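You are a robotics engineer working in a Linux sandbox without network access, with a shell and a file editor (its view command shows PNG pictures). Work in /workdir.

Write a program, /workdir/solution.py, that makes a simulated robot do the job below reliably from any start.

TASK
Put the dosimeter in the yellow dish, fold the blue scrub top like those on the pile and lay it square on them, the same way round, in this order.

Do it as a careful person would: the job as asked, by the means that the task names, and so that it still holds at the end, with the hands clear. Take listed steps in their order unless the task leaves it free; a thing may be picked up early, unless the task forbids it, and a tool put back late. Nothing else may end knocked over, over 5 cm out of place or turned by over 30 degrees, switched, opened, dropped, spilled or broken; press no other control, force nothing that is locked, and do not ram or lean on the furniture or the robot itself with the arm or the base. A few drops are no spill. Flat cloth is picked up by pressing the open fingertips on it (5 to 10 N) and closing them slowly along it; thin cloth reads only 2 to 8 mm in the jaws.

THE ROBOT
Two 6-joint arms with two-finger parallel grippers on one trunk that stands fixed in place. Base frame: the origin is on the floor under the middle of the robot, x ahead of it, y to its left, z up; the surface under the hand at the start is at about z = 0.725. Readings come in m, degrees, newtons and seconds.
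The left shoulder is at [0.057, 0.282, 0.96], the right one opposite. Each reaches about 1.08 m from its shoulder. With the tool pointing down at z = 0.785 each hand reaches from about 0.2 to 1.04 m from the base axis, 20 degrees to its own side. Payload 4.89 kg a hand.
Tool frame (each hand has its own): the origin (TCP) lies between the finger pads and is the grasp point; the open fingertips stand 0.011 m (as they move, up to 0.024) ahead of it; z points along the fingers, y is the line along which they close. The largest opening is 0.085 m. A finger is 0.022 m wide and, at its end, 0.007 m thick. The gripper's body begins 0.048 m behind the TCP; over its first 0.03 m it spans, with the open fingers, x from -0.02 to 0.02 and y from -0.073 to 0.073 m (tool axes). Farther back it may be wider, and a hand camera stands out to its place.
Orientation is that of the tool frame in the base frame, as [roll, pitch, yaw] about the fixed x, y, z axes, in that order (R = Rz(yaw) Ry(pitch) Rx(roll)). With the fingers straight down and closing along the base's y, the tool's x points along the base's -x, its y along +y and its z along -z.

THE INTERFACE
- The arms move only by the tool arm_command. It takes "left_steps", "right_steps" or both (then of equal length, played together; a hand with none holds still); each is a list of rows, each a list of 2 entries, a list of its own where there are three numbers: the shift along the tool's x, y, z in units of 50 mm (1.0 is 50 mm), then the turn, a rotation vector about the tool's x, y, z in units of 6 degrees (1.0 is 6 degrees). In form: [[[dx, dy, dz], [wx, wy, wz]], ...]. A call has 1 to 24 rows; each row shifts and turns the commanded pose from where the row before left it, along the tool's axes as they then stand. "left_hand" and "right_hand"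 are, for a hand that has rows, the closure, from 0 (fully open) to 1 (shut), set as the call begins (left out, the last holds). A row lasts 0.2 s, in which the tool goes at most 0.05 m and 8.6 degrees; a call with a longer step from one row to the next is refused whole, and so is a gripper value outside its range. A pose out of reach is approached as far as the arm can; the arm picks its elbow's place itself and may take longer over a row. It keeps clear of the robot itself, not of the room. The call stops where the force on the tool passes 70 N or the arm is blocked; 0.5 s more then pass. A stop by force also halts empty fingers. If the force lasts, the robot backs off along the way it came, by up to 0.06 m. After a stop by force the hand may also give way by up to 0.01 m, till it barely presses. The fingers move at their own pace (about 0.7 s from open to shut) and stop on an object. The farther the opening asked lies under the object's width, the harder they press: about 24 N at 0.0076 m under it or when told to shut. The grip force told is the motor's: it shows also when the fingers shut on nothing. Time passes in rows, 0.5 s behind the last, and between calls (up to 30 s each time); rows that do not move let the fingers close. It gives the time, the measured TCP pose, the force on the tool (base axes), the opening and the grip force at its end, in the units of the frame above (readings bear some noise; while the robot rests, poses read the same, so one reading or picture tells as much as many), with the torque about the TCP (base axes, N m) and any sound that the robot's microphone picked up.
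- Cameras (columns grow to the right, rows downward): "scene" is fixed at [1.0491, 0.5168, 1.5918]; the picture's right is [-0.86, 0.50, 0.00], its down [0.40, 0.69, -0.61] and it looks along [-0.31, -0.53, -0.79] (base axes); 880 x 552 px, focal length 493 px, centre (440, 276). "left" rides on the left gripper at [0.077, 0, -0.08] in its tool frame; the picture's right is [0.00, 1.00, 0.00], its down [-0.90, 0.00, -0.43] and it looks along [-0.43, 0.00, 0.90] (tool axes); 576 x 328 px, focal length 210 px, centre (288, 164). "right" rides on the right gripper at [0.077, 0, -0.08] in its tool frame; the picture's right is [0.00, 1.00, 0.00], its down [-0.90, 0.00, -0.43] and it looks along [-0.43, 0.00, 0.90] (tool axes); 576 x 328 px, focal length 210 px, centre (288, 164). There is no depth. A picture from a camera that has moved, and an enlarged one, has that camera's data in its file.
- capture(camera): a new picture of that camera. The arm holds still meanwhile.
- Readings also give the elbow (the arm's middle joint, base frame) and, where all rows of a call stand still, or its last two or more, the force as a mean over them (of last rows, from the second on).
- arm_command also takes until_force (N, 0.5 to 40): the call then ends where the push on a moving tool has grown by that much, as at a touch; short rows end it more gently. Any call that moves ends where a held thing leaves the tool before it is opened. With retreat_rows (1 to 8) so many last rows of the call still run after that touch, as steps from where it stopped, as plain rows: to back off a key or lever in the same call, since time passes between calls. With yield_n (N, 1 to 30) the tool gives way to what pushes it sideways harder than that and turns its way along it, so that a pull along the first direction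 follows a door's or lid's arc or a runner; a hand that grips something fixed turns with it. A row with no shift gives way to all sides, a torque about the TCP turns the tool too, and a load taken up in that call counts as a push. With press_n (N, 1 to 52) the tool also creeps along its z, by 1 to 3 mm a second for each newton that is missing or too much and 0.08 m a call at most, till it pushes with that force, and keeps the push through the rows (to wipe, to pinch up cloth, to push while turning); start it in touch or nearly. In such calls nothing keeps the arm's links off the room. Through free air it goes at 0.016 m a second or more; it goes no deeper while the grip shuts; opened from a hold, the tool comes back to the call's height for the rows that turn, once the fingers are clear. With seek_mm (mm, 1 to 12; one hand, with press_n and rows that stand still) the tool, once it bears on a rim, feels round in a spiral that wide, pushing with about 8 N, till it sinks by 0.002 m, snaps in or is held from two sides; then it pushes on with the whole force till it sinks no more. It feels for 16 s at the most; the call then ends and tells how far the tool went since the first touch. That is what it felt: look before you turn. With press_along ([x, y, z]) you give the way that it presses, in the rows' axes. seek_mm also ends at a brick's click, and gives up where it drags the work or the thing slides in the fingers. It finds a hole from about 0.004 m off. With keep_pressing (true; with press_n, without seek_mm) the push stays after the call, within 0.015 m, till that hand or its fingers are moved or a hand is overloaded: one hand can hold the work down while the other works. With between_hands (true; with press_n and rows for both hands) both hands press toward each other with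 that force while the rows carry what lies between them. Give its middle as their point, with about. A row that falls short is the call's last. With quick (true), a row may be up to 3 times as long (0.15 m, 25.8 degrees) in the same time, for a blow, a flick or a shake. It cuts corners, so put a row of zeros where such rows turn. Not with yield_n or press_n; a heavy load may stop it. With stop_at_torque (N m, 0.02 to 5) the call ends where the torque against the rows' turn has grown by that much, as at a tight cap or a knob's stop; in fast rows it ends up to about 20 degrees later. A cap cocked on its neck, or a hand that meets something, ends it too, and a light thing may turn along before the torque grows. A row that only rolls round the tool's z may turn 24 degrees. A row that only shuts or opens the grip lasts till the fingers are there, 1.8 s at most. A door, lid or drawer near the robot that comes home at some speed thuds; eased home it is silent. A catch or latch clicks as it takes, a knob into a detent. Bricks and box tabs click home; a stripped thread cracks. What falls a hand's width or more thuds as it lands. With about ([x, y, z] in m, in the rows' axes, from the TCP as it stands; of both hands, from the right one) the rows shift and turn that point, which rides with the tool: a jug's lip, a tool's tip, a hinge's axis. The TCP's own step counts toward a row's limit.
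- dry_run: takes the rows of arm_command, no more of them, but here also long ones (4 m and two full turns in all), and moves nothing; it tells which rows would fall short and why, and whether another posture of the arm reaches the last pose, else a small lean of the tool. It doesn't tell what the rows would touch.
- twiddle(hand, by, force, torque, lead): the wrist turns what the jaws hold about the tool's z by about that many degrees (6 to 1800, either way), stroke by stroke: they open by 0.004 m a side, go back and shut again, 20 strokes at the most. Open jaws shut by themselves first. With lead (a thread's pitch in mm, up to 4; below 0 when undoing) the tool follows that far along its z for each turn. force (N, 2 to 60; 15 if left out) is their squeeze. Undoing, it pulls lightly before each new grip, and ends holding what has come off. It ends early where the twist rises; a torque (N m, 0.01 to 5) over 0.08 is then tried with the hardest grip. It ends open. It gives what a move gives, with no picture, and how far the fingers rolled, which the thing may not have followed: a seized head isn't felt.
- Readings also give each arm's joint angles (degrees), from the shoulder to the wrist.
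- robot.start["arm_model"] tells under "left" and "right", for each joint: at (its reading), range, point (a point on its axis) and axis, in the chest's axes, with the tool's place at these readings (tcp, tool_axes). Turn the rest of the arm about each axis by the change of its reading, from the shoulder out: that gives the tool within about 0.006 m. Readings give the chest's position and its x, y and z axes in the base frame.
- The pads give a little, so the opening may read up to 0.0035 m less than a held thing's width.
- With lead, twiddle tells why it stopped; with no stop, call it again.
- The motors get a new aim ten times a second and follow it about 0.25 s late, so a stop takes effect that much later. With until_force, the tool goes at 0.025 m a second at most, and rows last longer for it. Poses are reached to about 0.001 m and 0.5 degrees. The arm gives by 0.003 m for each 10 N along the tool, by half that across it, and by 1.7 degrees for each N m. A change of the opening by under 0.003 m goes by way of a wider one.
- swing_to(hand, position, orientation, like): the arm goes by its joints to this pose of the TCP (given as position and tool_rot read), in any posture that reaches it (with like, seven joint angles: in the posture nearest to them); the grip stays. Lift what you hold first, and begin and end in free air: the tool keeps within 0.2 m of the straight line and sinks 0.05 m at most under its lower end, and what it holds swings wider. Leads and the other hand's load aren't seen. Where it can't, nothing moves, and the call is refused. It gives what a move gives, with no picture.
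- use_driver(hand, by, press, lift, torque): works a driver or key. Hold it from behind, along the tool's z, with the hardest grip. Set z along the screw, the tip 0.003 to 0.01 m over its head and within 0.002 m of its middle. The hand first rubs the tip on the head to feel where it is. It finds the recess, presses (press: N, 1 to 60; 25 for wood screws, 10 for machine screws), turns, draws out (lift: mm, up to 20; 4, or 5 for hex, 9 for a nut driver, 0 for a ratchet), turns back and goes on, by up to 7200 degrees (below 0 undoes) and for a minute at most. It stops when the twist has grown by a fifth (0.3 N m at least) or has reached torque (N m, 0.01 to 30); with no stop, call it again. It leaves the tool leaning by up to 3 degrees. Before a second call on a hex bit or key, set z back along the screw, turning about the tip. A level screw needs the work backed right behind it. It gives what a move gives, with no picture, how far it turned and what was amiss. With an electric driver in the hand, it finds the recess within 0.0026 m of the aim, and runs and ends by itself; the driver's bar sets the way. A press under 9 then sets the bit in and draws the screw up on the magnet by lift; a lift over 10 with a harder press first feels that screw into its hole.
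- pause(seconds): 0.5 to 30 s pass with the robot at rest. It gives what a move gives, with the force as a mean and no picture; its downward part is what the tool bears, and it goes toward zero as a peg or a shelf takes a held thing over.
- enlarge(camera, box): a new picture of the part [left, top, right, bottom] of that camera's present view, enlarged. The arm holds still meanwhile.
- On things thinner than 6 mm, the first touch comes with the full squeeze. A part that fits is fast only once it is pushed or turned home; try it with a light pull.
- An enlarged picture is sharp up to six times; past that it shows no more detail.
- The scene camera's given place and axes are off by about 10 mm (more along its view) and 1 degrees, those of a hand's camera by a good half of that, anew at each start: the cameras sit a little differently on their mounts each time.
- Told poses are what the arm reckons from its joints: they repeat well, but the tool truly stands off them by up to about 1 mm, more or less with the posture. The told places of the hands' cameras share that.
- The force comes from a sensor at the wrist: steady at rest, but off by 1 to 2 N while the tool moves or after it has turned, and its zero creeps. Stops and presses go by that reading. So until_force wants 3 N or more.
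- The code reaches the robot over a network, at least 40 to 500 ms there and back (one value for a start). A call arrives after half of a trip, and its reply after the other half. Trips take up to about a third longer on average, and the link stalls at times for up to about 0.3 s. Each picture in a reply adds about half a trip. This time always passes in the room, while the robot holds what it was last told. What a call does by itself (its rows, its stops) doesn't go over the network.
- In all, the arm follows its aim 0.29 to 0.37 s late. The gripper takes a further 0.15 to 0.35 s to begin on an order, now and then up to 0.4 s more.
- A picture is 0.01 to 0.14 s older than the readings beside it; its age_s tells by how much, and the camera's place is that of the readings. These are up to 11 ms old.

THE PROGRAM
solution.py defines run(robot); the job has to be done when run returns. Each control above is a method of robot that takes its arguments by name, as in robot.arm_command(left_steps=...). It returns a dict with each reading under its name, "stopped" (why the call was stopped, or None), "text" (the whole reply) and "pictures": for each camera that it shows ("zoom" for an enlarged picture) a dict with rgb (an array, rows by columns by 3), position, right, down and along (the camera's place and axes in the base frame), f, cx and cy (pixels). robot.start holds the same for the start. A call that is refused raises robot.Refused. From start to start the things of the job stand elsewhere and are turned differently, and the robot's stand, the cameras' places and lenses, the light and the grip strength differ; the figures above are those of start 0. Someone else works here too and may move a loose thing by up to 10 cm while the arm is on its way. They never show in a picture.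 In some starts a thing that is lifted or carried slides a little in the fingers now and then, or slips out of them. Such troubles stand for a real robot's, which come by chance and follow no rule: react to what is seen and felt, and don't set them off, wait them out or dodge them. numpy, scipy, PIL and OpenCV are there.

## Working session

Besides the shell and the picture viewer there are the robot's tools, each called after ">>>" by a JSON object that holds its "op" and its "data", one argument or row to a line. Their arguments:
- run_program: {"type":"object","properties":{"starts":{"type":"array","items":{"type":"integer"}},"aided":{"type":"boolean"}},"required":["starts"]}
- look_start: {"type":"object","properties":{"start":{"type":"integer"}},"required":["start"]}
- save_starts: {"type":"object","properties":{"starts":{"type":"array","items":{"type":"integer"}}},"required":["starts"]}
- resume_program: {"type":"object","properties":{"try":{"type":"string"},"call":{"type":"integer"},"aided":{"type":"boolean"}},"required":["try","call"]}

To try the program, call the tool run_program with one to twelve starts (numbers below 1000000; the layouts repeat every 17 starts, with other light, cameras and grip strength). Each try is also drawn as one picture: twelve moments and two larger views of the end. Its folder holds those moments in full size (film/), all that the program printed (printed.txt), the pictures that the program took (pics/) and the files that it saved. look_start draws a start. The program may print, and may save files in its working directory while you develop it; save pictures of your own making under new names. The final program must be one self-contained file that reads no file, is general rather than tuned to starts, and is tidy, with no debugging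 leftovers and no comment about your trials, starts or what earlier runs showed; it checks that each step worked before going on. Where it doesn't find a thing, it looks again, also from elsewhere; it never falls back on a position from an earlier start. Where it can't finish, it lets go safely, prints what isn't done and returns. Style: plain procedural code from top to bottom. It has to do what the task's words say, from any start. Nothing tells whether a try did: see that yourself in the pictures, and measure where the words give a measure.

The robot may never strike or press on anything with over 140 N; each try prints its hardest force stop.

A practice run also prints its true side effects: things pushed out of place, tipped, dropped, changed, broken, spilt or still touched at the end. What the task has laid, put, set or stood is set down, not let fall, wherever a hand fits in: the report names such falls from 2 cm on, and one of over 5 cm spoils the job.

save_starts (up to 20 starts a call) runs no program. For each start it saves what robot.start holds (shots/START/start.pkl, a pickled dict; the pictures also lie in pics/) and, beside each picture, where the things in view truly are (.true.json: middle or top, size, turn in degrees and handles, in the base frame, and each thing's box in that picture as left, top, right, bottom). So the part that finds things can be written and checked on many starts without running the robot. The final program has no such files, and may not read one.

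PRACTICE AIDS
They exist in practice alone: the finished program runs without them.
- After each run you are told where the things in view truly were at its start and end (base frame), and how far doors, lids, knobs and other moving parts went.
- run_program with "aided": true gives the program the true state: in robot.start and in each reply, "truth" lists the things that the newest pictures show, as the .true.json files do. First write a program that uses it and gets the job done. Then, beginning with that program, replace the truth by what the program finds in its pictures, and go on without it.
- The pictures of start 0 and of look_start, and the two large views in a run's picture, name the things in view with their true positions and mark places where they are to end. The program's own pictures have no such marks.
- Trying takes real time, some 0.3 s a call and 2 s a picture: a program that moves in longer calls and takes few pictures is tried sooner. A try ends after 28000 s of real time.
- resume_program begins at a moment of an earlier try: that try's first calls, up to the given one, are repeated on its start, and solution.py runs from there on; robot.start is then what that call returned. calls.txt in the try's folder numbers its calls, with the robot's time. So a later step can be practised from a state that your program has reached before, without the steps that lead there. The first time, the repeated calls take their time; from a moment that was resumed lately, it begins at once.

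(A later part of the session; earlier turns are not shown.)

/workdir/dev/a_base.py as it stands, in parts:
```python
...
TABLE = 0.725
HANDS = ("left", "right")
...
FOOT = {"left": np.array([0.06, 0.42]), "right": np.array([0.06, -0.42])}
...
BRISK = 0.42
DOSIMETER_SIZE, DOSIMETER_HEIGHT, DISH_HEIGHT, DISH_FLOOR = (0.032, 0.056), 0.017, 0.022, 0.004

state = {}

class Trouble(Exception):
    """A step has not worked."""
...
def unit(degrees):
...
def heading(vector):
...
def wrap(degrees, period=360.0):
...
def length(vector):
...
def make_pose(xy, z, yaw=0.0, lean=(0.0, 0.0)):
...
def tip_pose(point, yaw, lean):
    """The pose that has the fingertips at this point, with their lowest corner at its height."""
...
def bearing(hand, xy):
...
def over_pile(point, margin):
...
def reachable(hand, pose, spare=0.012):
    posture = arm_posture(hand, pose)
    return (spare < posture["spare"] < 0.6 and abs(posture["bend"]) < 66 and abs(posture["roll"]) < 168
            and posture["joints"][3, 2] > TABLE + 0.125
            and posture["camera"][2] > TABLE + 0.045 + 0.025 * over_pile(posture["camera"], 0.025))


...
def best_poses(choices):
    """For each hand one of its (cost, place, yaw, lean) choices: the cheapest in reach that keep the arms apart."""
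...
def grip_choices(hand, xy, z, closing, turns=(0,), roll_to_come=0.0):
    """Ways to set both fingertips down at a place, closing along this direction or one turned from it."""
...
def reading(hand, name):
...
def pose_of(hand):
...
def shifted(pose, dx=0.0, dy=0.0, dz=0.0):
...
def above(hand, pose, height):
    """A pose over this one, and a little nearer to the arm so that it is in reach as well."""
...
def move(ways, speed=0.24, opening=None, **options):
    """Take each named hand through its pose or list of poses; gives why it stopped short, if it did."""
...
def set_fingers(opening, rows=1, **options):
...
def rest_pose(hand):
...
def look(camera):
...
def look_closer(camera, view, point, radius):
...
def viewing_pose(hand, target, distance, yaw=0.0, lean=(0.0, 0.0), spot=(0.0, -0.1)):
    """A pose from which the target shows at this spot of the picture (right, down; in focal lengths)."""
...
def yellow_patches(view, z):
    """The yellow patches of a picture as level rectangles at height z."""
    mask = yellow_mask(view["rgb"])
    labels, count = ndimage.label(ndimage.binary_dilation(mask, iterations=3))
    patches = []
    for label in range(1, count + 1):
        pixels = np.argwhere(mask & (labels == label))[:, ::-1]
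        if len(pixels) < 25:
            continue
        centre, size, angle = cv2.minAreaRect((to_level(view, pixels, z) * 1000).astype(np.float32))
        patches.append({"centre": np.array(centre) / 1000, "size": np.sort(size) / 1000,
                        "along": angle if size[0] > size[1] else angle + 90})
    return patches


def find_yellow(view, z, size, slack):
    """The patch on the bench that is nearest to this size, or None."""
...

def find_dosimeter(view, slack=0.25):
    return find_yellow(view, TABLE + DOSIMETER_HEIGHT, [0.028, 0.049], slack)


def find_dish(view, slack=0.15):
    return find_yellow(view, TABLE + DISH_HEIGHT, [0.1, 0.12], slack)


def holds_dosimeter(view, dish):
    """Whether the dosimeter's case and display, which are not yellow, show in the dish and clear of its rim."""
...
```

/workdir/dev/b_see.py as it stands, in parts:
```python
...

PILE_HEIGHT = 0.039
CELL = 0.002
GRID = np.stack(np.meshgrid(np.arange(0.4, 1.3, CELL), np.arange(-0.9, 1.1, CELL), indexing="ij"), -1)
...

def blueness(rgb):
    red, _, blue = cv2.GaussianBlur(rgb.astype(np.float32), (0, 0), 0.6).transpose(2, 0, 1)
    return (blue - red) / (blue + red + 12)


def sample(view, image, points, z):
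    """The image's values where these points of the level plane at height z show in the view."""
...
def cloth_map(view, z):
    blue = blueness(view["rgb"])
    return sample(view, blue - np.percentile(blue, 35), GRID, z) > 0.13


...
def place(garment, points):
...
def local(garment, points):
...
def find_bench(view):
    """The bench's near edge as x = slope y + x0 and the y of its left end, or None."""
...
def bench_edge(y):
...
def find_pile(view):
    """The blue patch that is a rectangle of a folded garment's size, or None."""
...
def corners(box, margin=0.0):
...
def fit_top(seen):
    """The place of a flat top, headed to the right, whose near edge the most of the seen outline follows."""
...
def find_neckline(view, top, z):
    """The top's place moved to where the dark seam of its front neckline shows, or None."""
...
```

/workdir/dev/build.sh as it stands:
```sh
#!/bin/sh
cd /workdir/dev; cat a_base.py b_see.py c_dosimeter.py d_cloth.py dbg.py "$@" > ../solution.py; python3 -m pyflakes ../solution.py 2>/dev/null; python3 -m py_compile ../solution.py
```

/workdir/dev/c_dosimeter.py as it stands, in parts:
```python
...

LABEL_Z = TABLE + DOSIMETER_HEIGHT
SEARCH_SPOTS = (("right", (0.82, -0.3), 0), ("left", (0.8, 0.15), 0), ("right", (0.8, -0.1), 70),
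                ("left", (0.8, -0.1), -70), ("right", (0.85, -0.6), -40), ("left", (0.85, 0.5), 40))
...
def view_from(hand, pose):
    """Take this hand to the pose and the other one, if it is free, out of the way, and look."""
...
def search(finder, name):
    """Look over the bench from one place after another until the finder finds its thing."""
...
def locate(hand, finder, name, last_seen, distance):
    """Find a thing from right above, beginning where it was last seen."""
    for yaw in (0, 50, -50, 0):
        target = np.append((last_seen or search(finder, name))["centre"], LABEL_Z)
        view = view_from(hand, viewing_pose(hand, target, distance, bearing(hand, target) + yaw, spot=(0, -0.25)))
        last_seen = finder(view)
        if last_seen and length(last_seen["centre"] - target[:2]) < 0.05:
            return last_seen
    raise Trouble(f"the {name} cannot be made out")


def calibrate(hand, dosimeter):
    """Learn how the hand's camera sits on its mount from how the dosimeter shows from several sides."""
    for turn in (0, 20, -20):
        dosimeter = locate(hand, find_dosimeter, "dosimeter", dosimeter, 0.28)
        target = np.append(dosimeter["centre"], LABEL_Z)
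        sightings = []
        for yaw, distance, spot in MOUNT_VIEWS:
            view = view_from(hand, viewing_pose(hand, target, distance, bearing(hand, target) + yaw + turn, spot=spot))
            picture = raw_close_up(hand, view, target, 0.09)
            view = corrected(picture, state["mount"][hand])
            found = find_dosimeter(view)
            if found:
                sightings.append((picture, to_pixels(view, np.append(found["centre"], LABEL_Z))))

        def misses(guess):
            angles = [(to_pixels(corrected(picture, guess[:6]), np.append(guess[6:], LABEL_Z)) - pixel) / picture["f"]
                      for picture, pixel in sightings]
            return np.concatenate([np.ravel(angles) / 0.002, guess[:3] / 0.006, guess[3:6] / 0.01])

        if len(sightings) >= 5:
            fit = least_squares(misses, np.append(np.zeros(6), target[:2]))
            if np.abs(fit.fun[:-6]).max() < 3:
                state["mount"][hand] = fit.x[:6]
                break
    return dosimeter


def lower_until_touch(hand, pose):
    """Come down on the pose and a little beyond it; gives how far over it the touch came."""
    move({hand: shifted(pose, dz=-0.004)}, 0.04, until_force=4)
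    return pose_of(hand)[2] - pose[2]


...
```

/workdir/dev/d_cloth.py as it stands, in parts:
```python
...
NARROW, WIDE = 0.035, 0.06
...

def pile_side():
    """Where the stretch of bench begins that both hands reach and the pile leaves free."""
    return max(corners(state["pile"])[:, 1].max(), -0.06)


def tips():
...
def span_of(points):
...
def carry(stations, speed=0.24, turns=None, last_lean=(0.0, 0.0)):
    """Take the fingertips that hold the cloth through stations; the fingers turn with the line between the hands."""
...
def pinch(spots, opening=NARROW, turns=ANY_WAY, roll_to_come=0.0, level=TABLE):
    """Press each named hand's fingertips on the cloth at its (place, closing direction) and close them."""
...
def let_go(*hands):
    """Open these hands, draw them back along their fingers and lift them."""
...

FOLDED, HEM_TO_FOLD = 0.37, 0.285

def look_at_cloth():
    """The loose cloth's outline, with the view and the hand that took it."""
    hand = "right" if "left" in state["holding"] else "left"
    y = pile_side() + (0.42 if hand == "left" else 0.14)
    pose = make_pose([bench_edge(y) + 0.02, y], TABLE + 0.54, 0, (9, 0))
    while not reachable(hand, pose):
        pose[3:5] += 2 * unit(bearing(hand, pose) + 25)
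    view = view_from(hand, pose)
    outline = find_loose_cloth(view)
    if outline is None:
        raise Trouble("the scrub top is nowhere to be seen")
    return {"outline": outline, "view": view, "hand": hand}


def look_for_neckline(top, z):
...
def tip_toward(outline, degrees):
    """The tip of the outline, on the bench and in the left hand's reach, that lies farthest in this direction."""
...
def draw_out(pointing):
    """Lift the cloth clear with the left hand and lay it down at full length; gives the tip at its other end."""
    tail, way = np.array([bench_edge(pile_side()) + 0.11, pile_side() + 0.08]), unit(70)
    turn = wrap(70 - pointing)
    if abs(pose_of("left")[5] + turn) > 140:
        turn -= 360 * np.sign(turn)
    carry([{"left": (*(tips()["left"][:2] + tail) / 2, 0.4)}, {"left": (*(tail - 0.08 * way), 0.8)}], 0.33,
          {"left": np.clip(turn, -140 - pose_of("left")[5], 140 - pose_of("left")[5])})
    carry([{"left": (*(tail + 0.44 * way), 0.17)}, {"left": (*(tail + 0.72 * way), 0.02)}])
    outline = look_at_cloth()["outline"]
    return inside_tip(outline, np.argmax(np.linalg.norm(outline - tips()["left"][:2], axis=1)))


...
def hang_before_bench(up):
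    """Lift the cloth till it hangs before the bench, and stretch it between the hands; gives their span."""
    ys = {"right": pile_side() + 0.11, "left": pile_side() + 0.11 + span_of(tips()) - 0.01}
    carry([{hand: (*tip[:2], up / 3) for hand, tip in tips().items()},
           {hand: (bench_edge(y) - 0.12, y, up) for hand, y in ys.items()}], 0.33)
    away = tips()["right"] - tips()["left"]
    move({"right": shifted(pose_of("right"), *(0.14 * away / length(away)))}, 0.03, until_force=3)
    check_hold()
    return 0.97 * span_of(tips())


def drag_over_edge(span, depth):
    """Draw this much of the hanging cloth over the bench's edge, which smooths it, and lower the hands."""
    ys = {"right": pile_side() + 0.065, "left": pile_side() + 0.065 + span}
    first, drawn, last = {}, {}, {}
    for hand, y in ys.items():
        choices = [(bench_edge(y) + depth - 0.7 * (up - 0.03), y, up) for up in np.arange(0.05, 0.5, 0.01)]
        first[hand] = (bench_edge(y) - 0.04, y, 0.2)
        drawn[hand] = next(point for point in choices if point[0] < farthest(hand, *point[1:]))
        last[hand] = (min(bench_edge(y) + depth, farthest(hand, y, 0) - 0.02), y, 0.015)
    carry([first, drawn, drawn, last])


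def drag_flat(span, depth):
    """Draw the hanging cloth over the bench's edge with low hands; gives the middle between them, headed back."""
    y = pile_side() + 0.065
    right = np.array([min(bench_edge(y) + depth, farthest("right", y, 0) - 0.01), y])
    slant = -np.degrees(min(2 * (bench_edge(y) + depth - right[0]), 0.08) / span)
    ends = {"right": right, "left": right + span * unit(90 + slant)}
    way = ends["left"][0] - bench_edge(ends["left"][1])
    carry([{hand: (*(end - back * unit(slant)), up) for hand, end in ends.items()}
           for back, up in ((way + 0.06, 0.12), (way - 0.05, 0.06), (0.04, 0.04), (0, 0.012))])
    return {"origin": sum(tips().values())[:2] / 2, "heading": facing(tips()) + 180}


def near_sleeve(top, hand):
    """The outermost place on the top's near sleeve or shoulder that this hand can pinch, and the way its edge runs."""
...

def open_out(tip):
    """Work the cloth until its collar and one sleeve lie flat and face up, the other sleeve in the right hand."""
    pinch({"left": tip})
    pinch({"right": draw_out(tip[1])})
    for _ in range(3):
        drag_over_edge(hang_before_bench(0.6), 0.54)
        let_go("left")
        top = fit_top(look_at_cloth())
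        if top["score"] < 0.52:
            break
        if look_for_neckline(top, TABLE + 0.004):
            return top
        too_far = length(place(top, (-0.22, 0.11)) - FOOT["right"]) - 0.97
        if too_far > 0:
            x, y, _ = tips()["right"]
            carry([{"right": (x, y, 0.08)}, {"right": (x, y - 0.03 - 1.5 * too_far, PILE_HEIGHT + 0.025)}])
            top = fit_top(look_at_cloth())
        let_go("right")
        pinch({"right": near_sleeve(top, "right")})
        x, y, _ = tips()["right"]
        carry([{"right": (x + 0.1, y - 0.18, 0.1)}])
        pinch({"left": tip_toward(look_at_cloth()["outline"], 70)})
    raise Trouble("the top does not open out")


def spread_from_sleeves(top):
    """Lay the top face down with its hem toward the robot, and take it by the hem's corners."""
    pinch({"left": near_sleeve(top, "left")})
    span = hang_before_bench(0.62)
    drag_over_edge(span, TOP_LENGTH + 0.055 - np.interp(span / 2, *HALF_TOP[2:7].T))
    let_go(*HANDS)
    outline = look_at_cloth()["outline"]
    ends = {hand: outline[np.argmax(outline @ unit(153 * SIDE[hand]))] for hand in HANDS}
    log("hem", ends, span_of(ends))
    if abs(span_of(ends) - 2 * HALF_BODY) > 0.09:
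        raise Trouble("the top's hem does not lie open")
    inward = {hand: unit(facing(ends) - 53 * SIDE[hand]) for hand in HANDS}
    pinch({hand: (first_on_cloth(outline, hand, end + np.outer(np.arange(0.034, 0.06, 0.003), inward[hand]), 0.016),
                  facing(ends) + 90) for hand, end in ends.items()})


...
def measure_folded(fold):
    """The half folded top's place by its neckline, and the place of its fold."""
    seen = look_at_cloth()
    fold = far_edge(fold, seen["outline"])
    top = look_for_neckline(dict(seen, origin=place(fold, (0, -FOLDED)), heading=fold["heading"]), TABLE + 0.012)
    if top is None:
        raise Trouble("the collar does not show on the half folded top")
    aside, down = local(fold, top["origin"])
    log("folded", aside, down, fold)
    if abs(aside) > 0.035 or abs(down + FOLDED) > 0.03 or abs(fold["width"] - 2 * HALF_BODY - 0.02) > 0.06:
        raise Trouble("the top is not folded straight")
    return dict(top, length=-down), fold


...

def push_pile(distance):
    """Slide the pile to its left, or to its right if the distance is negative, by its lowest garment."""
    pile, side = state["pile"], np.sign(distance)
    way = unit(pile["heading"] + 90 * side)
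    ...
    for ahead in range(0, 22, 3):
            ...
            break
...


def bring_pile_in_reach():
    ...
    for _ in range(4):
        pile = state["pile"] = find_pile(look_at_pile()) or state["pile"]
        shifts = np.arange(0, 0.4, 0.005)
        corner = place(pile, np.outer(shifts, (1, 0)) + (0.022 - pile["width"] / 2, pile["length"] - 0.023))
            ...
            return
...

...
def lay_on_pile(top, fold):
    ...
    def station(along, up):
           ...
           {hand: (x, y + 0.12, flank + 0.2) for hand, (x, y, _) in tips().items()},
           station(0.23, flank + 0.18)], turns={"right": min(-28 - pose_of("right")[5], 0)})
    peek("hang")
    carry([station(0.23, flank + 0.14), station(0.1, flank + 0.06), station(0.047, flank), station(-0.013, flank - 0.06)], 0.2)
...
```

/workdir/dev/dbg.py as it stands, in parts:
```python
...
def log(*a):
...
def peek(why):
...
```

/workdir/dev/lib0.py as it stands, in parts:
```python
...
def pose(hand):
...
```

View /workdir/pics/s.png

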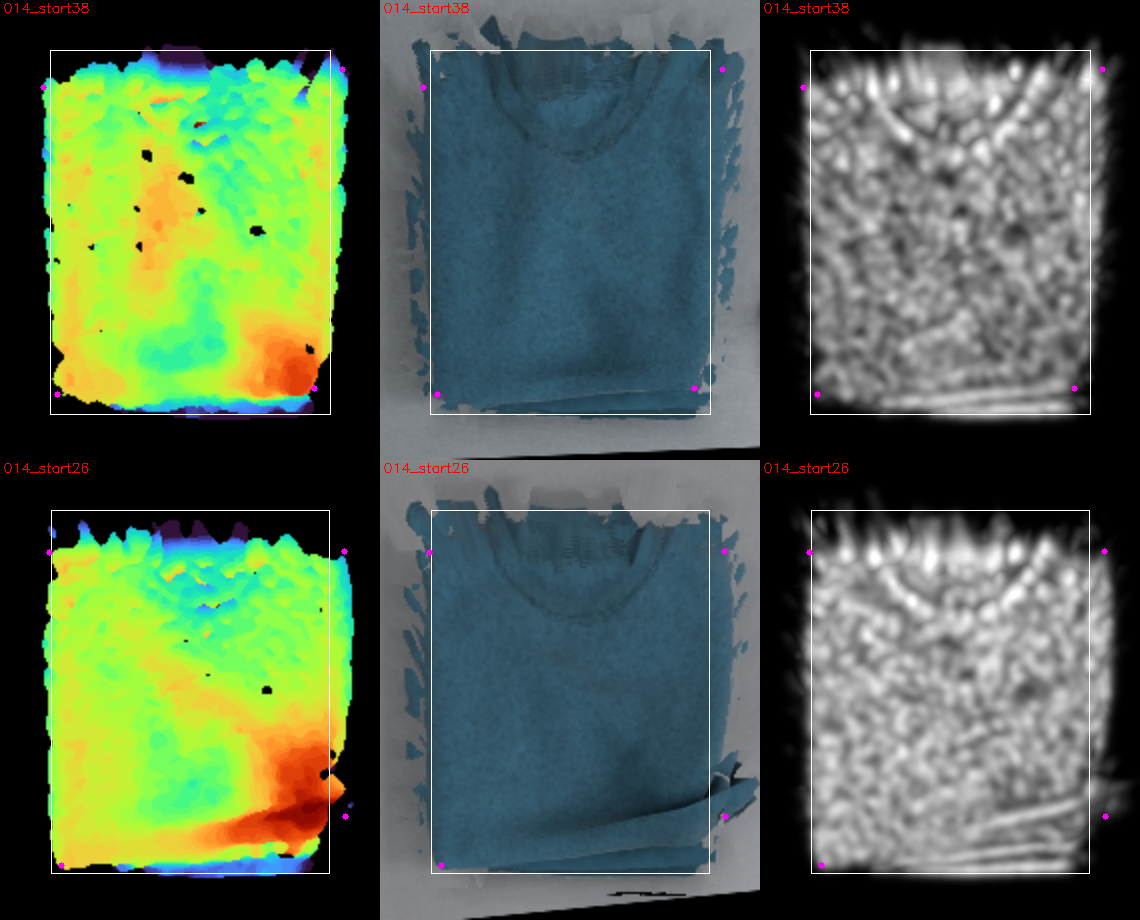

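```bash
cd /workdir/dev; python3 - <<'EOF'
import re
def sub(f, old, new, n=1):
    s=open(f).read(); assert s.count(old)>=1,(f,old); 
    if n==1: assert s.count(old)==1,(f,old,s.count(old))
    open(f,'w').write(s.replace(old,new))
A,B,C,D='a_base.py','b_see.py','c_dosimeter.py','d_cloth.py'
sub(A,'''            and posture["joints"][3, 2] > TABLE + 0.125
''','''            and posture["joints"][3, 2] > TABLE + 0.125
            and ("bench" not in state or posture["joints"][:, 1].max() < state["bench"]["end"] + 0.11)
''')
sub(A,'''        patches.append({"centre": np.array(centre) / 1000, "size": np.sort(size) / 1000,
''','''        patches.append({"centre": np.array(centre) / 1000, "z": z, "size": np.sort(size) / 1000,
''')
sub(A,'''def find_dosimeter(view, slack=0.25):
    return find_yellow(view, TABLE + DOSIMETER_HEIGHT, [0.028, 0.049], slack)


def find_dish(view, slack=0.15):
    return find_yellow(view, TABLE + DISH_HEIGHT, [0.1, 0.12], slack)
''','''def find_dosimeter(view):
    """The dosimeter's yellow label, on the bench or else on the pile, or None."""
    for floor in (0, PILE_HEIGHT):
        label = find_yellow(view, TABLE + floor + DOSIMETER_HEIGHT, [0.028, 0.049], 0.25)
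        if label and over_pile(label["centre"], 0) == bool(floor):
            return label
    return None


def find_dish(view):
    return find_yellow(view, TABLE + DISH_HEIGHT, [0.1, 0.12], 0.15)
''')
sub(A,'''0.017, 0.022, 0.004
''','''0.017, 0.022, 0.004
PILE_HEIGHT = 0.039
''')
sub(B,'''PILE_HEIGHT = 0.039
''','')
sub(B,'''def blueness(rgb):
    red, _, blue = cv2.GaussianBlur(rgb.astype(np.float32), (0, 0), 0.6).transpose(2, 0, 1)
    return (blue - red) / (blue + red + 12)
''','''def blueness(rgb):
    """Positive where the picture is clearly bluer than the bench."""
    red, _, blue = cv2.GaussianBlur(rgb.astype(np.float32), (0, 0), 0.6).transpose(2, 0, 1)
    tint = (blue - red) / (blue + red + 12)
    return tint - np.percentile(tint, 35) - 0.13
''')
sub(B,'''    blue = blueness(view["rgb"])
    return sample(view, blue - np.percentile(blue, 35), GRID, z) > 0.13
''','''    return sample(view, blueness(view["rgb"]), GRID, z) > 0
''')
open(B,'a').write('''

def grain(rgb):
    """The weave of the cloth in a picture, brought to an even strength, and zero elsewhere."""
    cloth = ndimage.binary_erosion(blueness(rgb) > 0, iterations=2).astype(float)
    shade = np.log(rgb.mean(2) + 4) * cloth
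    fine, coarse = (ndimage.gaussian_filter(shade, blur) / (ndimage.gaussian_filter(cloth, blur) + 1e-6) for blur in (0.8, 3))
    detail = (fine - coarse) * cloth
    return detail / np.sqrt(ndimage.gaussian_filter(detail ** 2, 3) + 1e-6)


def cloth_heights(views, points):
    """The height over the bench at which the weave agrees best in the views, for a map of points; -1 off the cloth."""
    heights, grains, agreement = np.arange(0, 0.13, 0.002), [grain(view["rgb"]) for view in views], []
    for height in heights:
        seen = [sample(view, image, points, TABLE + height) for view, image in zip(views, grains)]
        agreement.append(cv2.GaussianBlur(sum(a * b for a, b in itertools.combinations(seen, 2)), (0, 0), 2.5))
    best = np.max(agreement, 0)
    cloth = ndimage.binary_opening(ndimage.binary_fill_holes(best > 0.5 * np.percentile(best, 70)), iterations=3)
    return np.where(cloth, ndimage.median_filter(heights[np.argmax(agreement, 0)], 9), -1)
''')
sub(C,'''        target = np.append((last_seen or search(finder, name))["centre"], LABEL_Z)
''','''        last_seen = last_seen or search(finder, name)
        target = np.append(last_seen["centre"], last_seen["z"])
''')
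sub(C,'LABEL_Z = TABLE + DOSIMETER_HEIGHT\n','')
sub(C,'np.append(dosimeter["centre"], LABEL_Z)','np.append(dosimeter["centre"], dosimeter["z"])')
sub(C,'LABEL_Z','target[2]',2)
s=open(C).read(); i=s.index('def lower_until_touch')
s=s[:i]+'''def middle_of_pile():
    return np.append(place(state["pile"], (0, state["pile"]["length"] / 2)), TABLE + PILE_HEIGHT)


def look_at_pile(shift=(0.0, 0.0)):
    return view_from("right", shifted(viewing_pose("right", middle_of_pile(), 0.5, 0, (-8, 0), (0, -0.12)), *shift))


def measure_pile():
    """Look where the pile is now; where other cloth touches it, its place stays as it was last seen."""
    state["pile"] = find_pile(look_at_pile()) or state["pile"]
    return state["pile"]


def look_round():
    """Find the pile, the dosimeter and the bench's edges, and calibrate the hands' cameras; gives the dosimeter."""
    state["pile"] = search(find_pile, "pile")
    dosimeter = calibrate("right", calibrate("left", None))
    pile_side = corners(measure_pile())[:, 1].max()
    for aside in (0.42, 0.5, 0.36):
        bench = find_bench(view_from("left", make_pose([0.58, pile_side + aside], TABLE + 0.5, 0, (3, 0))))
        if bench:
            state["bench"] = bench
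            return dosimeter
    raise Trouble("the bench's edges cannot be made out")


def lower_until_touch(hand, pose):
    """Come down on the pose and a little beyond it; gives how far over it the touch came."""
    move({hand: shifted(pose, dz=-0.004)}, 0.04, until_force=4)
    return pose_of(hand)[2] - pose[2]


def carry_dosimeter(hand, dosimeter, target, floor):
    """Take the dosimeter, carry it just clear of the pile and set it down at the target, this high over the bench."""
    foot = dosimeter["z"] - DOSIMETER_HEIGHT
    grip = best_poses({hand: grip_choices(hand, dosimeter["centre"], foot + 0.003, dosimeter["along"] + 90, (0, 90))})[hand]
    across = DOSIMETER_SIZE[int(abs(wrap(grip[5] - dosimeter["along"], 180)) > 45)]
    move({hand: [above(hand, grip, 0.1), shifted(grip, dz=0.035)]}, opening={hand: across + 0.026})
    move({hand: grip}, 0.05, until_force=6)
    if pose_of(hand)[2] < grip[2] + 0.008:
        set_fingers({hand: 0.0})
        if abs(reading(hand, "finger_gap") - across) < 0.008:
            clear, turn = PILE_HEIGHT + 0.009, bearing(hand, target) - bearing(hand, grip)
            begin = shifted(grip, dz=TABLE + clear - foot)
            end = tip_pose(np.append(target, 0), grip[5] + turn, length(grip[3:5]) * unit(heading(grip[3:5]) + turn))
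            end[2] = begin[2]
            if not move({hand: [begin] * 3 + [end] * 2}, 0.18):
                if lower_until_touch(hand, shifted(end, dz=floor - clear)) > 0.013:
                    move({hand: [end] * 3 + [begin] * 2}, 0.18)
                    lower_until_touch(hand, grip)
        set_fingers({hand: across + 0.012})
    move({hand: [above(hand, pose_of(hand), height) for height in (0.03, 0.1)]})


def put_dosimeter_in_dish(dosimeter):
    dish = None
    for _ in range(8):
        dish = locate("right", find_dish, "dish", dish, 0.3)
        if holds_dosimeter(look("right"), dish):
            return
        dosimeter = locate("right", find_dosimeter, "dosimeter", dosimeter, 0.25)
        try:
            carry_dosimeter("right", dosimeter, dish["centre"], DISH_FLOOR)
        except OutOfReach:
            move({"right": rest_pose("right")}, BRISK)
            x, y = dosimeter["centre"]
            carry_dosimeter("left", dosimeter, np.array([max(x - 0.15, bench_edge(y) + 0.06), y]), 0.0)
    raise Trouble("the dosimeter does not get into the dish")
'''
open(C,'w').write(s)
EOF
grep -n -B3 -A25 "STOP" ../runs/014_start31/log.txt | cut -c1-220 | head -70
```

```text
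72-[  48.0    65] call55 5r 2.1s r [0.801, 0.177, 0.787, 7, 10, 56] F[0.1, 0.7, 2.4] g0.0825  
73-[  50.3    67] call56 4r 2.3s r [0.802, 0.176, 0.752, 7, 10, 56] F[0.4, 0.4, 0.0] g0.0825 {'until_force': 6} 
74-[  52.5    69] call57 1r 2.2s r [0.802, 0.176, 0.752, 7, 10, 56] F[0.0, 0.1, 2.4] g0.0559  
75:[  56.9    73] call58 21r 4.4s r [0.765, -0.266, 0.802, 10, 5, 27] F[-0.8, 0.7, -0.5] g0.0000  STOP stopped in row 19 (right hand): the held thing left the tool; the commanded pose is now the measured one
76-[  56.9    73]    TEXT t: 56.9 | left_position: [0.4212, 0.4197, 1.0846] | left_tool_rot: [-179.8, -0.3, 180.0] | left_force: [-1.8, 0.3, 0.6] | left_ft_torque: [-0.05, -0.26, 0.0] | left_finger_gap: 0.0851 | left_gri
77-[  58.7    75] call59 1r 1.8s r [0.765, -0.264, 0.801, 10, 6, 28] F[-0.4, -0.2, -0.9] g0.0681  
78-[  60.1    76] call60 3r 1.4s r [0.747, -0.268, 0.902, 10, 6, 28] F[-0.5, 0.0, -1.4] g0.0681  
79-[  60.1    76] << carry_dosimeter None
80-[  60.1    76] >> locate right <function find_dish at 0x7f8bb5bb8c20> dish {'centre': array([ 0.759, -0.389]), 'size': array([0.099, 0.119]), 'along': 168.842} 0.3
81-[  61.7    77] call61 3r 1.6s l [0.421, 0.42, 1.085, 0, 0, 0] F[-0.3, -0.5, -0.2] g0.0851 r [0.776, -0.388, 0.955, 0, 0, 2] F[-0.1, -0.6, -2.1] g0.0847 {'quick': True} 
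82-[  61.7    78] pic62 right
83-[  61.7    78] << locate {'centre': array([ 0.759, -0.389]), 'size': array([0.099, 0.119]), 'along': 169.396}
84-[  61.7    79] pic63 right
85-[  61.7    79] >> holds_dosimeter {'f': 209.6, 'middle': array([287.5, 163.5]), 'position': array([ 0.697, -0.386,  1.037])} {'centre': array([ 0.759, -0.389]), 'size': array([0.099, 0.119]), 'along': 169.396}
86-[  61.7    79] << holds_dosimeter False
87-[  61.7    79] >> locate right <function find_dosimeter at 0x7f8bb5bb8b80> dosimeter {'centre': array([0.804, 0.18 ]), 'size': array([0.028, 0.049]), 'along': 145.993} 0.25
88-[  64.6    81] call64 7r 2.9s l [0.419, 0.42, 1.085, 0, 0, 0] F[-0.4, 0.4, 0.0] g0.0851 r [0.785, 0.169, 0.907, 12, 10, 39] F[-0.3, 0.1, -0.6] g0.0847 {'quick': True} 
89-[  64.6    81] pic65 right
90-[  67.2    83] call66 7r 2.6s l [0.42, 0.42, 1.085, 0, 0, 0] F[-1.1, -0.3, -0.4] g0.0851 r [0.722, -0.302, 1.196, 0, 1, 0] F[-0.3, -0.5, -2.4] g0.0847 {'quick': True} 
91-[  67.2    85] pic67 right
92-[  67.2    85] pic68 rightZ
93-[  69.8    87] call69 5r 2.6s l [0.42, 0.42, 1.086, 0, 0, 0] F[-0.2, 0.6, -0.1] g0.0851 r [0.81, -0.071, 0.904, 0, -1, 74] F[-0.5, 0.0, 0.2] g0.0847 {'quick': True} 
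94-[  69.8    87] pic70 right
95-[  69.8    87] << locate {'centre': array([ 0.792, -0.102]), 'size': array([0.034, 0.058]), 'along': 140.944}
96-[  69.8    87] >> carry_dosimeter right [  0.792  -0.102   0.75    0.     -0.    -39.056] 0.032 [ 0.759 -0.389] 0.004
97-[  74.3    90] call71 17r 4.5s r [0.792, -0.102, 0.786, 0, 0, -39] F[-0.3, -1.2, -3.2] g0.0581  
98:[  75.6    93] call72 4r 1.3s r [0.792, -0.102, 0.783, 0, 0, -39] F[-0.4, -0.1, -0.1] g0.0581 {'until_force': 6} STOP stopped in row 2 (right hand): the force on the tool changed by as much as was asked; the commanded
99-[  75.6    93]    TEXT t: 75.6 | left_position: [0.4198, 0.4198, 1.0857] | left_tool_rot: [180.0, 0.2, -179.9] | left_force: [-0.2, 0.1, -0.1] | left_ft_torque: [-0.01, -0.04, -0.01] | left_finger_gap: 0.0851 | left_g
100-[  76.8    95] call73 2r 1.2s r [0.776, -0.109, 0.85, 0, 0, -39] F[0.1, 0.5, -0.4] g0.0581  
101-[  76.8    95] << carry_dosimeter None
102-[  76.8    95] >> locate right <function find_dish at 0x7f8bb5bb8c20> dish {'centre': array([ 0.759, -0.389]), 'size': array([0.099, 0.119]), 'along': 169.396} 0.3
103-[  79.3    98] call74 4r 2.5s l [0.419, 0.421, 1.085, 0, 0, 0] F[-0.7, 1.2, 0.5] g0.0851 r [0.778, -0.388, 0.955, 0, 0, 2] F[0.1, 0.9, 1.0] g0.0847 {'quick': True} 
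104-[  79.3    98] pic75 right
105-[  79.3    98] << locate {'centre': array([ 0.759, -0.389]), 'size': array([0.099, 0.119]), 'along': 169.104}
106-[  79.3   101] pic76 right
107-[  79.3   101] >> holds_dosimeter {'f': 209.6, 'middle': array([287.5, 163.5]), 'position': array([ 0.7  , -0.386,  1.037])} {'centre': array([ 0.759, -0.389]), 'size': array([0.099, 0.119]), 'along': 169.104}
108-[  79.3   101] << holds_dosimeter False
109-[  79.3   101] >> locate right <function find_dosimeter at 0x7f8bb5bb8b80> dosimeter {'centre': array([ 0.792, -0.102]), 'size': array([0.034, 0.058]), 'along': 140.944} 0.25
110-[  82.4   103] call77 4r 3.1s l [0.42, 0.418, 1.085, 0, 0, 0] F[-0.5, 0.7, 0.0] g0.0851 r [0.815, -0.09, 0.907, 0, 0, 24] F[0.3, 0.7, 1.8] g0.0847 {'quick': True} 
111-[  82.4   104] pic78 right
112-[  82.4   104] << locate {'centre': array([ 0.801, -0.107]), 'size': array([0.034, 0.058]), 'along': 141.027}
113-[  82.4   104] >> carry_dosimeter right [  0.801  -0.107   0.75    0.     -0.    -38.973] 0.032 [ 0.759 -0.389] 0.004
114-[  86.4   107] call79 10r 4.0s r [0.801, -0.108, 0.786, 0, 0, -39] F[0.4, 0.2, -0.1] g0.0581  
115:[  87.6   109] call80 4r 1.2s r [0.801, -0.108, 0.784, 0, 0, -39] F[0.0, 0.3, 0.4] g0.0581 {'until_force': 6} STOP stopped in row 2 (right hand): the force on the tool changed by as much as was asked; the commanded p
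116-[  87.6   109]    TEXT t: 87.6 | left_position: [0.4204, 0.4188, 1.0852] | left_tool_rot: [-179.9, -0.3, 180.0] | left_force: [-0.3, 0.0, -0.2] | left_ft_torque: [-0.01, -0.04, 0.0] | left_finger_gap: 0.0851 | left_g
117-[  88.8   111] call81 2r 1.2s r [0.785, -0.114, 0.85, 0, 0, -39] F[-0.1, 0.2, -0.1] g0.0581  
118-[  88.8   111] << carry_dosimeter None
119-[  88.8   111] >> locate right <function find_dish at 0x7f8bb5bb8c20> dish {'centre': array([ 0.759, -0.389]), 'size': array([0.099, 0.119]), 'along': 169.104} 0.3
120-[  91.3   112] call82 4r 2.5s l [0.42, 0.421, 1.084, 0, 0, 0] F[-1.0, 0.7, -0.4] g0.0851 r [0.777, -0.387, 0.956, 0, 0, 3] F[-0.1, 1.1, 1.1] g0.0847 {'quick': True} 
121-[  91.3   113] pic83 right
122-[  91.3   113] << locate {'centre': array([ 0.759, -0.389]), 'size': array([0.1  , 0.119]), 'along': 169.319}
123-[  91.3   114] pic84 right
124-[  91.3   114] >> holds_dosimeter {'f': 209.6, 'middle': array([287.5, 163.5]), 'position': array([ 0.699, -0.386,  1.038])} {'centre': array([ 0.759, -0.389]), 'size': array([0.1  , 0.119]), 'along': 169.319}
125-[  91.3   114] << holds_dosimeter False
126-[  91.3   114] >> locate right <function find_dosimeter at 0x7f8bb5bb8b80> dosimeter {'centre': array([ 0.801, -0.107]), 'size': array([0.034, 0.058]), 'along': 141.027} 0.25
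127-[  94.5   116] call85 4r 3.2s l [0.42, 0.419, 1.085, 0, 0, 0] F[0.1, 0.6, -0.8] g0.0851 r [0.826, -0.099, 0.908, 0, 0, 23] F[-0.6, 0.8, 2.7] g0.0847 {'quick': True} 
128-[  94.5   117] pic86 right
129-[  94.5   117] << locate {'centre': array([ 0.799, -0.106]), 'size': array([0.034, 0.057]), 'along': 141.299}
130-[  94.5   117] >> carry_dosimeter right [  0.799  -0.106   0.75    0.     -0.    -38.701] 0.032 [ 0.759 -0.389] 0.004
131-[  98.5   120] call87 10r 4.0s r [0.798, -0.105, 0.785, 0, 0, -39] F[-0.2, 0.4, 0.1] g0.0581  
132:[  99.9   123] call88 4r 1.4s r [0.798, -0.105, 0.781, 0, 0, -39] F[-0.2, -0.2, 3.3] g0.0581 {'until_force': 6} STOP stopped in row 2 (right hand): the force on the tool changed by as much as was asked; the commanded
133-[  99.9   123]    TEXT t: 99.9 | left_position: [0.4201, 0.4188, 1.0854] | left_tool_rot: [179.9, 0.2, 180.0] | left_force: [-1.0, 0.6, 0.0] | left_ft_torque: [-0.09, -0.15, -0.01] | left_finger_gap: 0.0851 | left_gr
134-[ 101.1   125] call89 2r 1.2s r [0.782, -0.113, 0.848, 0, 0, -39] F[0.2, 0.0, 0.0] g0.0581  
135-[ 101.1   125] << carry_dosimeter None
136-[ 101.1   125] >> locate right <function find_dish at 0x7f8bb5bb8c20> dish {'centre': array([ 0.759, -0.389]), 'size': array([0.1  , 0.119]), 'along': 169.319} 0.3
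137-[ 103.7   127] call90 4r 2.6s l [0.42, 0.421, 1.085, 0, 0, 0] F[-0.8, -0.2, -0.4] g0.0851 r [0.776, -0.388, 0.958, 0, 0, 2] F[0.2, 0.1, 1.1] g0.0847 {'quick': True} 
138-[ 103.7   128] pic91 right
139-[ 103.7   128] << locate {'centre': array([ 0.759, -0.389]), 'size': array([0.099, 0.119]), 'along': 169.331}
140-[ 103.7   129] pic92 right
141-[ 103.7   129] >> holds_dosimeter {'f': 209.6, 'middle': array([287.5, 163.5]), 'position': array([ 0.697, -0.386,  1.039])} {'centre': array([ 0.759, -0.389]), 'size': array([0.099, 0.119]), 'along': 169.331}
```

```bash
cd /workdir/dev; python3 - <<'EOF'
def sub(f, old, new, n=1):
    s=open(f).read(); assert s.count(old)>=1,(f,old); 
    if n==1: assert s.count(old)==1,(f,old,s.count(old))
    open(f,'w').write(s.replace(old,new))
D='d_cloth.py'
sub(D,'''def pile_side():
    """Where the stretch of bench begins that both hands reach and the pile leaves free."""
    return max(corners(state["pile"])[:, 1].max(), -0.06)
''','''def right_end(span=0.69):
    """The y at which the right hand works on cloth of this span: beside the pile, and with room for the left hand."""
    return max(corners(state["pile"])[:, 1].max() + 0.065, min(state["bench"]["end"] - 0.07 - span, 0.005))
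''')
sub(D,'y = pile_side() + (0.42 if hand == "left" else 0.14)','y = right_end() + (0.355 if hand == "left" else 0.075)')
sub(D,'np.array([bench_edge(pile_side()) + 0.11, pile_side() + 0.08])','np.array([bench_edge(right_end()) + 0.11, right_end() + 0.015])')
sub(D,'''    ys = {"right": pile_side() + 0.11, "left": pile_side() + 0.11 + span_of(tips()) - 0.01}
''','''    span = span_of(tips())
    ys = {"right": right_end(span) + 0.045, "left": right_end(span) + 0.035 + span}
''')
sub(D,'ys = {"right": pile_side() + 0.065, "left": pile_side() + 0.065 + span}','ys = {"right": right_end(span), "left": right_end(span) + span}')
sub(D,'y = pile_side() + 0.065','y = right_end(span)')
sub(D,'HEM_TO_FOLD = 0.37, 0.285','HEM_TO_FOLD = 0.37, 0.281')
sub(D,'    log("hem", ends, span_of(ends))\n','')
sub(D,'    log("folded", aside, down, fold)\n','')
s=open(D).read()
i=s.index('def open_out'); j=s.index('def spread_from_sleeves')
s=s[:i]+'''def lay_out_aslant():
    """Lay the cloth out from the two tips that the hands hold; gives the top's place, if its collar lies open."""
    drag_over_edge(hang_before_bench(0.6), 0.54)
    let_go("left")
    top = fit_top(look_at_cloth())
    return top if top["score"] > 0.54 else None


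def turn_over(top):
    """Take the top by its other sleeve and lay it out again, which brings its other side up."""
    too_far = length(place(top, (-0.22, 0.11)) - FOOT["right"]) - 0.97
    if too_far > 0:
        x, y, _ = tips()["right"]
        carry([{"right": (x, y, 0.08)}, {"right": (x, y - 0.03 - 1.5 * too_far, PILE_HEIGHT + 0.025)}])
        top = fit_top(look_at_cloth())
    let_go("right")
    pinch({"right": near_sleeve(top, "right")})
    x, y, _ = tips()["right"]
    carry([{"right": (x + 0.1, y - 0.18, 0.1)}])
    pinch({"left": tip_toward(look_at_cloth()["outline"], 70)})
    return lay_out_aslant()


def open_out():
    """Work the cloth until its collar and one sleeve lie flat and face up, the other sleeve in the right hand."""
    for toward in (-153, -100, -135, -100):
        tip = tip_toward(look_at_cloth()["outline"], toward)
        pinch({"left": tip})
        pinch({"right": draw_out(tip[1])})
        top = lay_out_aslant()
        for turns_left in (2, 1, 0):
            if top and look_for_neckline(top, TABLE + 0.004):
                return top
            if top and turns_left:
                top = turn_over(top)
        let_go("right")
    raise Trouble("the top does not open out")


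'''+s[j:]
i=s.index('def look_at_pile'); j=s.index('def push_pile'); s=s[:i]+s[j:]
s=s.replace('''        pile = state["pile"] = find_pile(look_at_pile()) or state["pile"]
''','''        pile = measure_pile()
''')
i=s.index('    peek("hang")')
s=s[:i].replace('station(0.23, flank + 0.18)]','station(0.32, flank + 0.19)]')+'''    carry([station(0.32, flank + 0.16), station(0.16, flank), station(0.06, flank - 0.05), station(-0.005, flank - 0.06)], 0.2)
    carry([station(0.0, flank - 0.085), station(0.03, end - 0.022), station(end / 2, end / 2), station(end - 0.04, 0.045),
           station(end, 0.022)], 0.2, last_lean=45 * unit(pile["heading"] - 90))
    let_go(*HANDS)


def fault_on_pile():
    """Measure the top on the pile from three sides; gives what is wrong with it, or None."""
    pile = state["pile"]
    views = [look_closer("right", look_at_pile(shift), middle_of_pile(), 0.25)
             for shift in ((0, 0), (-0.08, 0.06), (-0.05, -0.08))]
    across, down = np.meshgrid(np.arange(0.19, -0.19, -CELL), np.arange(-0.05, 0.41, CELL))
    heights = cloth_heights(views, place(pile, np.stack([across, down], -1)))
    outside = np.max([np.abs(across) - pile["width"] / 2, down - pile["length"], -down - 0.005], 0)
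    body = (outside < -0.025) & (down > 0.07) & (np.abs(across) + down < pile["width"] / 2 + pile["length"] - 0.06)
    neck = find_neckline(views[0], pile, TABLE + PILE_HEIGHT + 0.016)
    if np.sum(heights[outside > 0.02] >= 0) * CELL ** 2 > 0.0001:
        return "the top sticks out from the pile"
    if np.sum(heights[body] < PILE_HEIGHT + 0.003) * CELL ** 2 > 0.0004:
        return "the top does not cover the pile"
    if np.percentile(heights[body], 99) > PILE_HEIGHT + 0.052:
        return "the top does not lie smooth"
    if neck is None or np.abs(local(pile, neck["origin"])).max() > 0.022:
        return "the top's collar does not show where the others' do"
    return None


def put_down():
    """Lay whatever the hands hold on the free part of the bench, and let go."""
    state["holding"] = {hand for hand in state["holding"] if reading(hand, "finger_gap") >= 0.0009}
    for hand in set(HANDS) - state["holding"]:
        lift = np.clip(TABLE + 0.14 - pose_of(hand)[2], 0, 0.1)
        move({hand: [above(hand, pose_of(hand), lift), rest_pose(hand)]}, opening={hand: NARROW})
    if any(tip[2] > TABLE + 0.08 or over_pile(tip, 0) for tip in tips().values()):
        ys = {hand: right_end() + (0.4 if hand == "left" else 0.12) for hand in state["holding"]}
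        carry([{hand: (x, y, max(z - TABLE, 0.5)) for hand, (x, y, z) in tips().items()}]
              + [{hand: (bench_edge(y) + inward, y, up) for hand, y in ys.items()}
                 for inward, up in ((0.05, 0.78), (0.14, 0.72), (0.36, 0.04))])
    if state["holding"]:
        let_go(*state["holding"])


def take_off_pile():
    pinch({"right": (place(state["pile"], (0.03, 0.14)), state["pile"]["heading"] + 90)}, level=TABLE + PILE_HEIGHT + 0.008)
    put_down()
'''
open(D,'w').write(s)
EOF
grep -n "pile_side" *.py | grep -v "^e[0-9]"; grep -n -A12 "TROUBLE" ../runs/014_start19/log.txt | cut -c1-200 | head -5; grep -n -A12 ">> put_down" ../runs/014_start19/log.txt | cut -c1-220 | head -30
```

```text
c_dosimeter.py:89:    pile_side = corners(measure_pile())[:, 1].max()
c_dosimeter.py:91:        bench = find_bench(view_from("left", make_pose([0.58, pile_side + aside], TABLE + 0.5, 0, (3, 0))))
dd.py:20:    ims.append(crop(im,pile_side()+.36,.44)[20:350].copy()); cv2.putText(ims[-1],t,(3,12),0,.45,(200,0,0),1)
fin.py:26:        m=m[-1]; v=PV(d+'/v%03d_%s.pkl'%(int(m[1]),m[2])); y=pile_side()+.28
lib.py:23:def pile_side(): return max(corners(state["pile"])[:, 1].max(), min(-0.06,state['bench']['end']-.82))
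mock3.py:9:    ps=m.pile_side(); xe=l['xe']; print('== layout',st,'xe',xe,'ps %.2f'%ps)
mock4.py:9:    ps=m.pile_side(); xe=l['xe']; print('== layout',st,'xe',xe,'ps %.2f'%ps,end=' ')
tops.py:23:        ims.append(cv2.resize(crop(im,pile_side()+.36,.48)[30:350].copy(),None,fx=pc/100,fy=pc/100,interpolation=cv2.INTER_AREA))
176:[ 185.5  1082] TROUBLE Traceback (most recent call last):
177-  File "solution.py", line 1116, in job
178-    spread_from_hem()
179-    ~~~~~~~~~~~~~~~^^
180-  File "solution.py", line 1080, in g
201:[ 185.5  1085] >> put_down
202-[ 190.7  1119] call106 17r 5.2s r [0.415, -0.422, 1.08, 1, 1, 0] F[0.4, -0.8, 1.1] g0.0349  
203-[ 196.7  1171] call107 24r 6.0s l [0.765, 0.504, 1.256, 9, 1, -2] F[-0.5, 0.5, -0.6] g0.0032  
204-[ 199.5  1201] call108 10r 2.8s l [0.81, 0.503, 0.798, 0, 0, -2] F[-0.6, 0.6, 2.1] g0.0032  
205-[ 202.8  1239] call109 9r 3.3s l [0.791, 0.501, 0.937, 0, 0, -2] F[-0.2, 0.4, -0.1] g0.0352  
206-[ 202.8  1239] << put_down None
207-[ 202.8  1239] >> look_at_cloth
208-[ 204.6  1244] call110 5r 1.8s r [0.42, -0.42, 1.085, 0, 0, 0] F[0.0, -1.2, 1.1] g0.0851 l [0.579, 0.474, 1.265, 9, 0, 0] F[-0.3, -0.1, -0.4] g0.0851 {'quick': True} 
209-[ 204.6  1246] pic111 left ([[0.787, 0.499, 0.745], [0.796, 0.543, 0.801], [0.755, 0.546, 0.753], [0.597, 0.346, 0.727]], [0.683, 0.61, 0.734], 0.15, 0.83)
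210-[ 204.6  1246] << look_at_cloth {'outline': '..', 'hand': 'left'}
211-[ 204.6  1246] >> open_out [array([0.583, 0.362]), -98.999]
212-[ 204.6  1246] >> pinch {'left': [array([0.583, 0.362]), -98.999]}
213-[ 206.8  1248] call112 5r 2.2s l [0.551, 0.366, 0.877, 0, 0, -9] F[0.2, -0.1, 0.2] g0.0352 {'quick': True} 
--
259:[ 256.1  1712] >> put_down
260-[ 259.8  1743] call131 7r 3.7s l [0.419, 0.419, 1.086, 0, 0, 0] F[-0.2, 0.0, 0.0] g0.0352  
261-[ 263.4  1765] call132 9r 3.6s r [0.877, 0.096, 0.9, 21, 13, 150] F[0.1, -0.5, 0.0] g0.0349  
262-[ 263.4  1765] << put_down None
```

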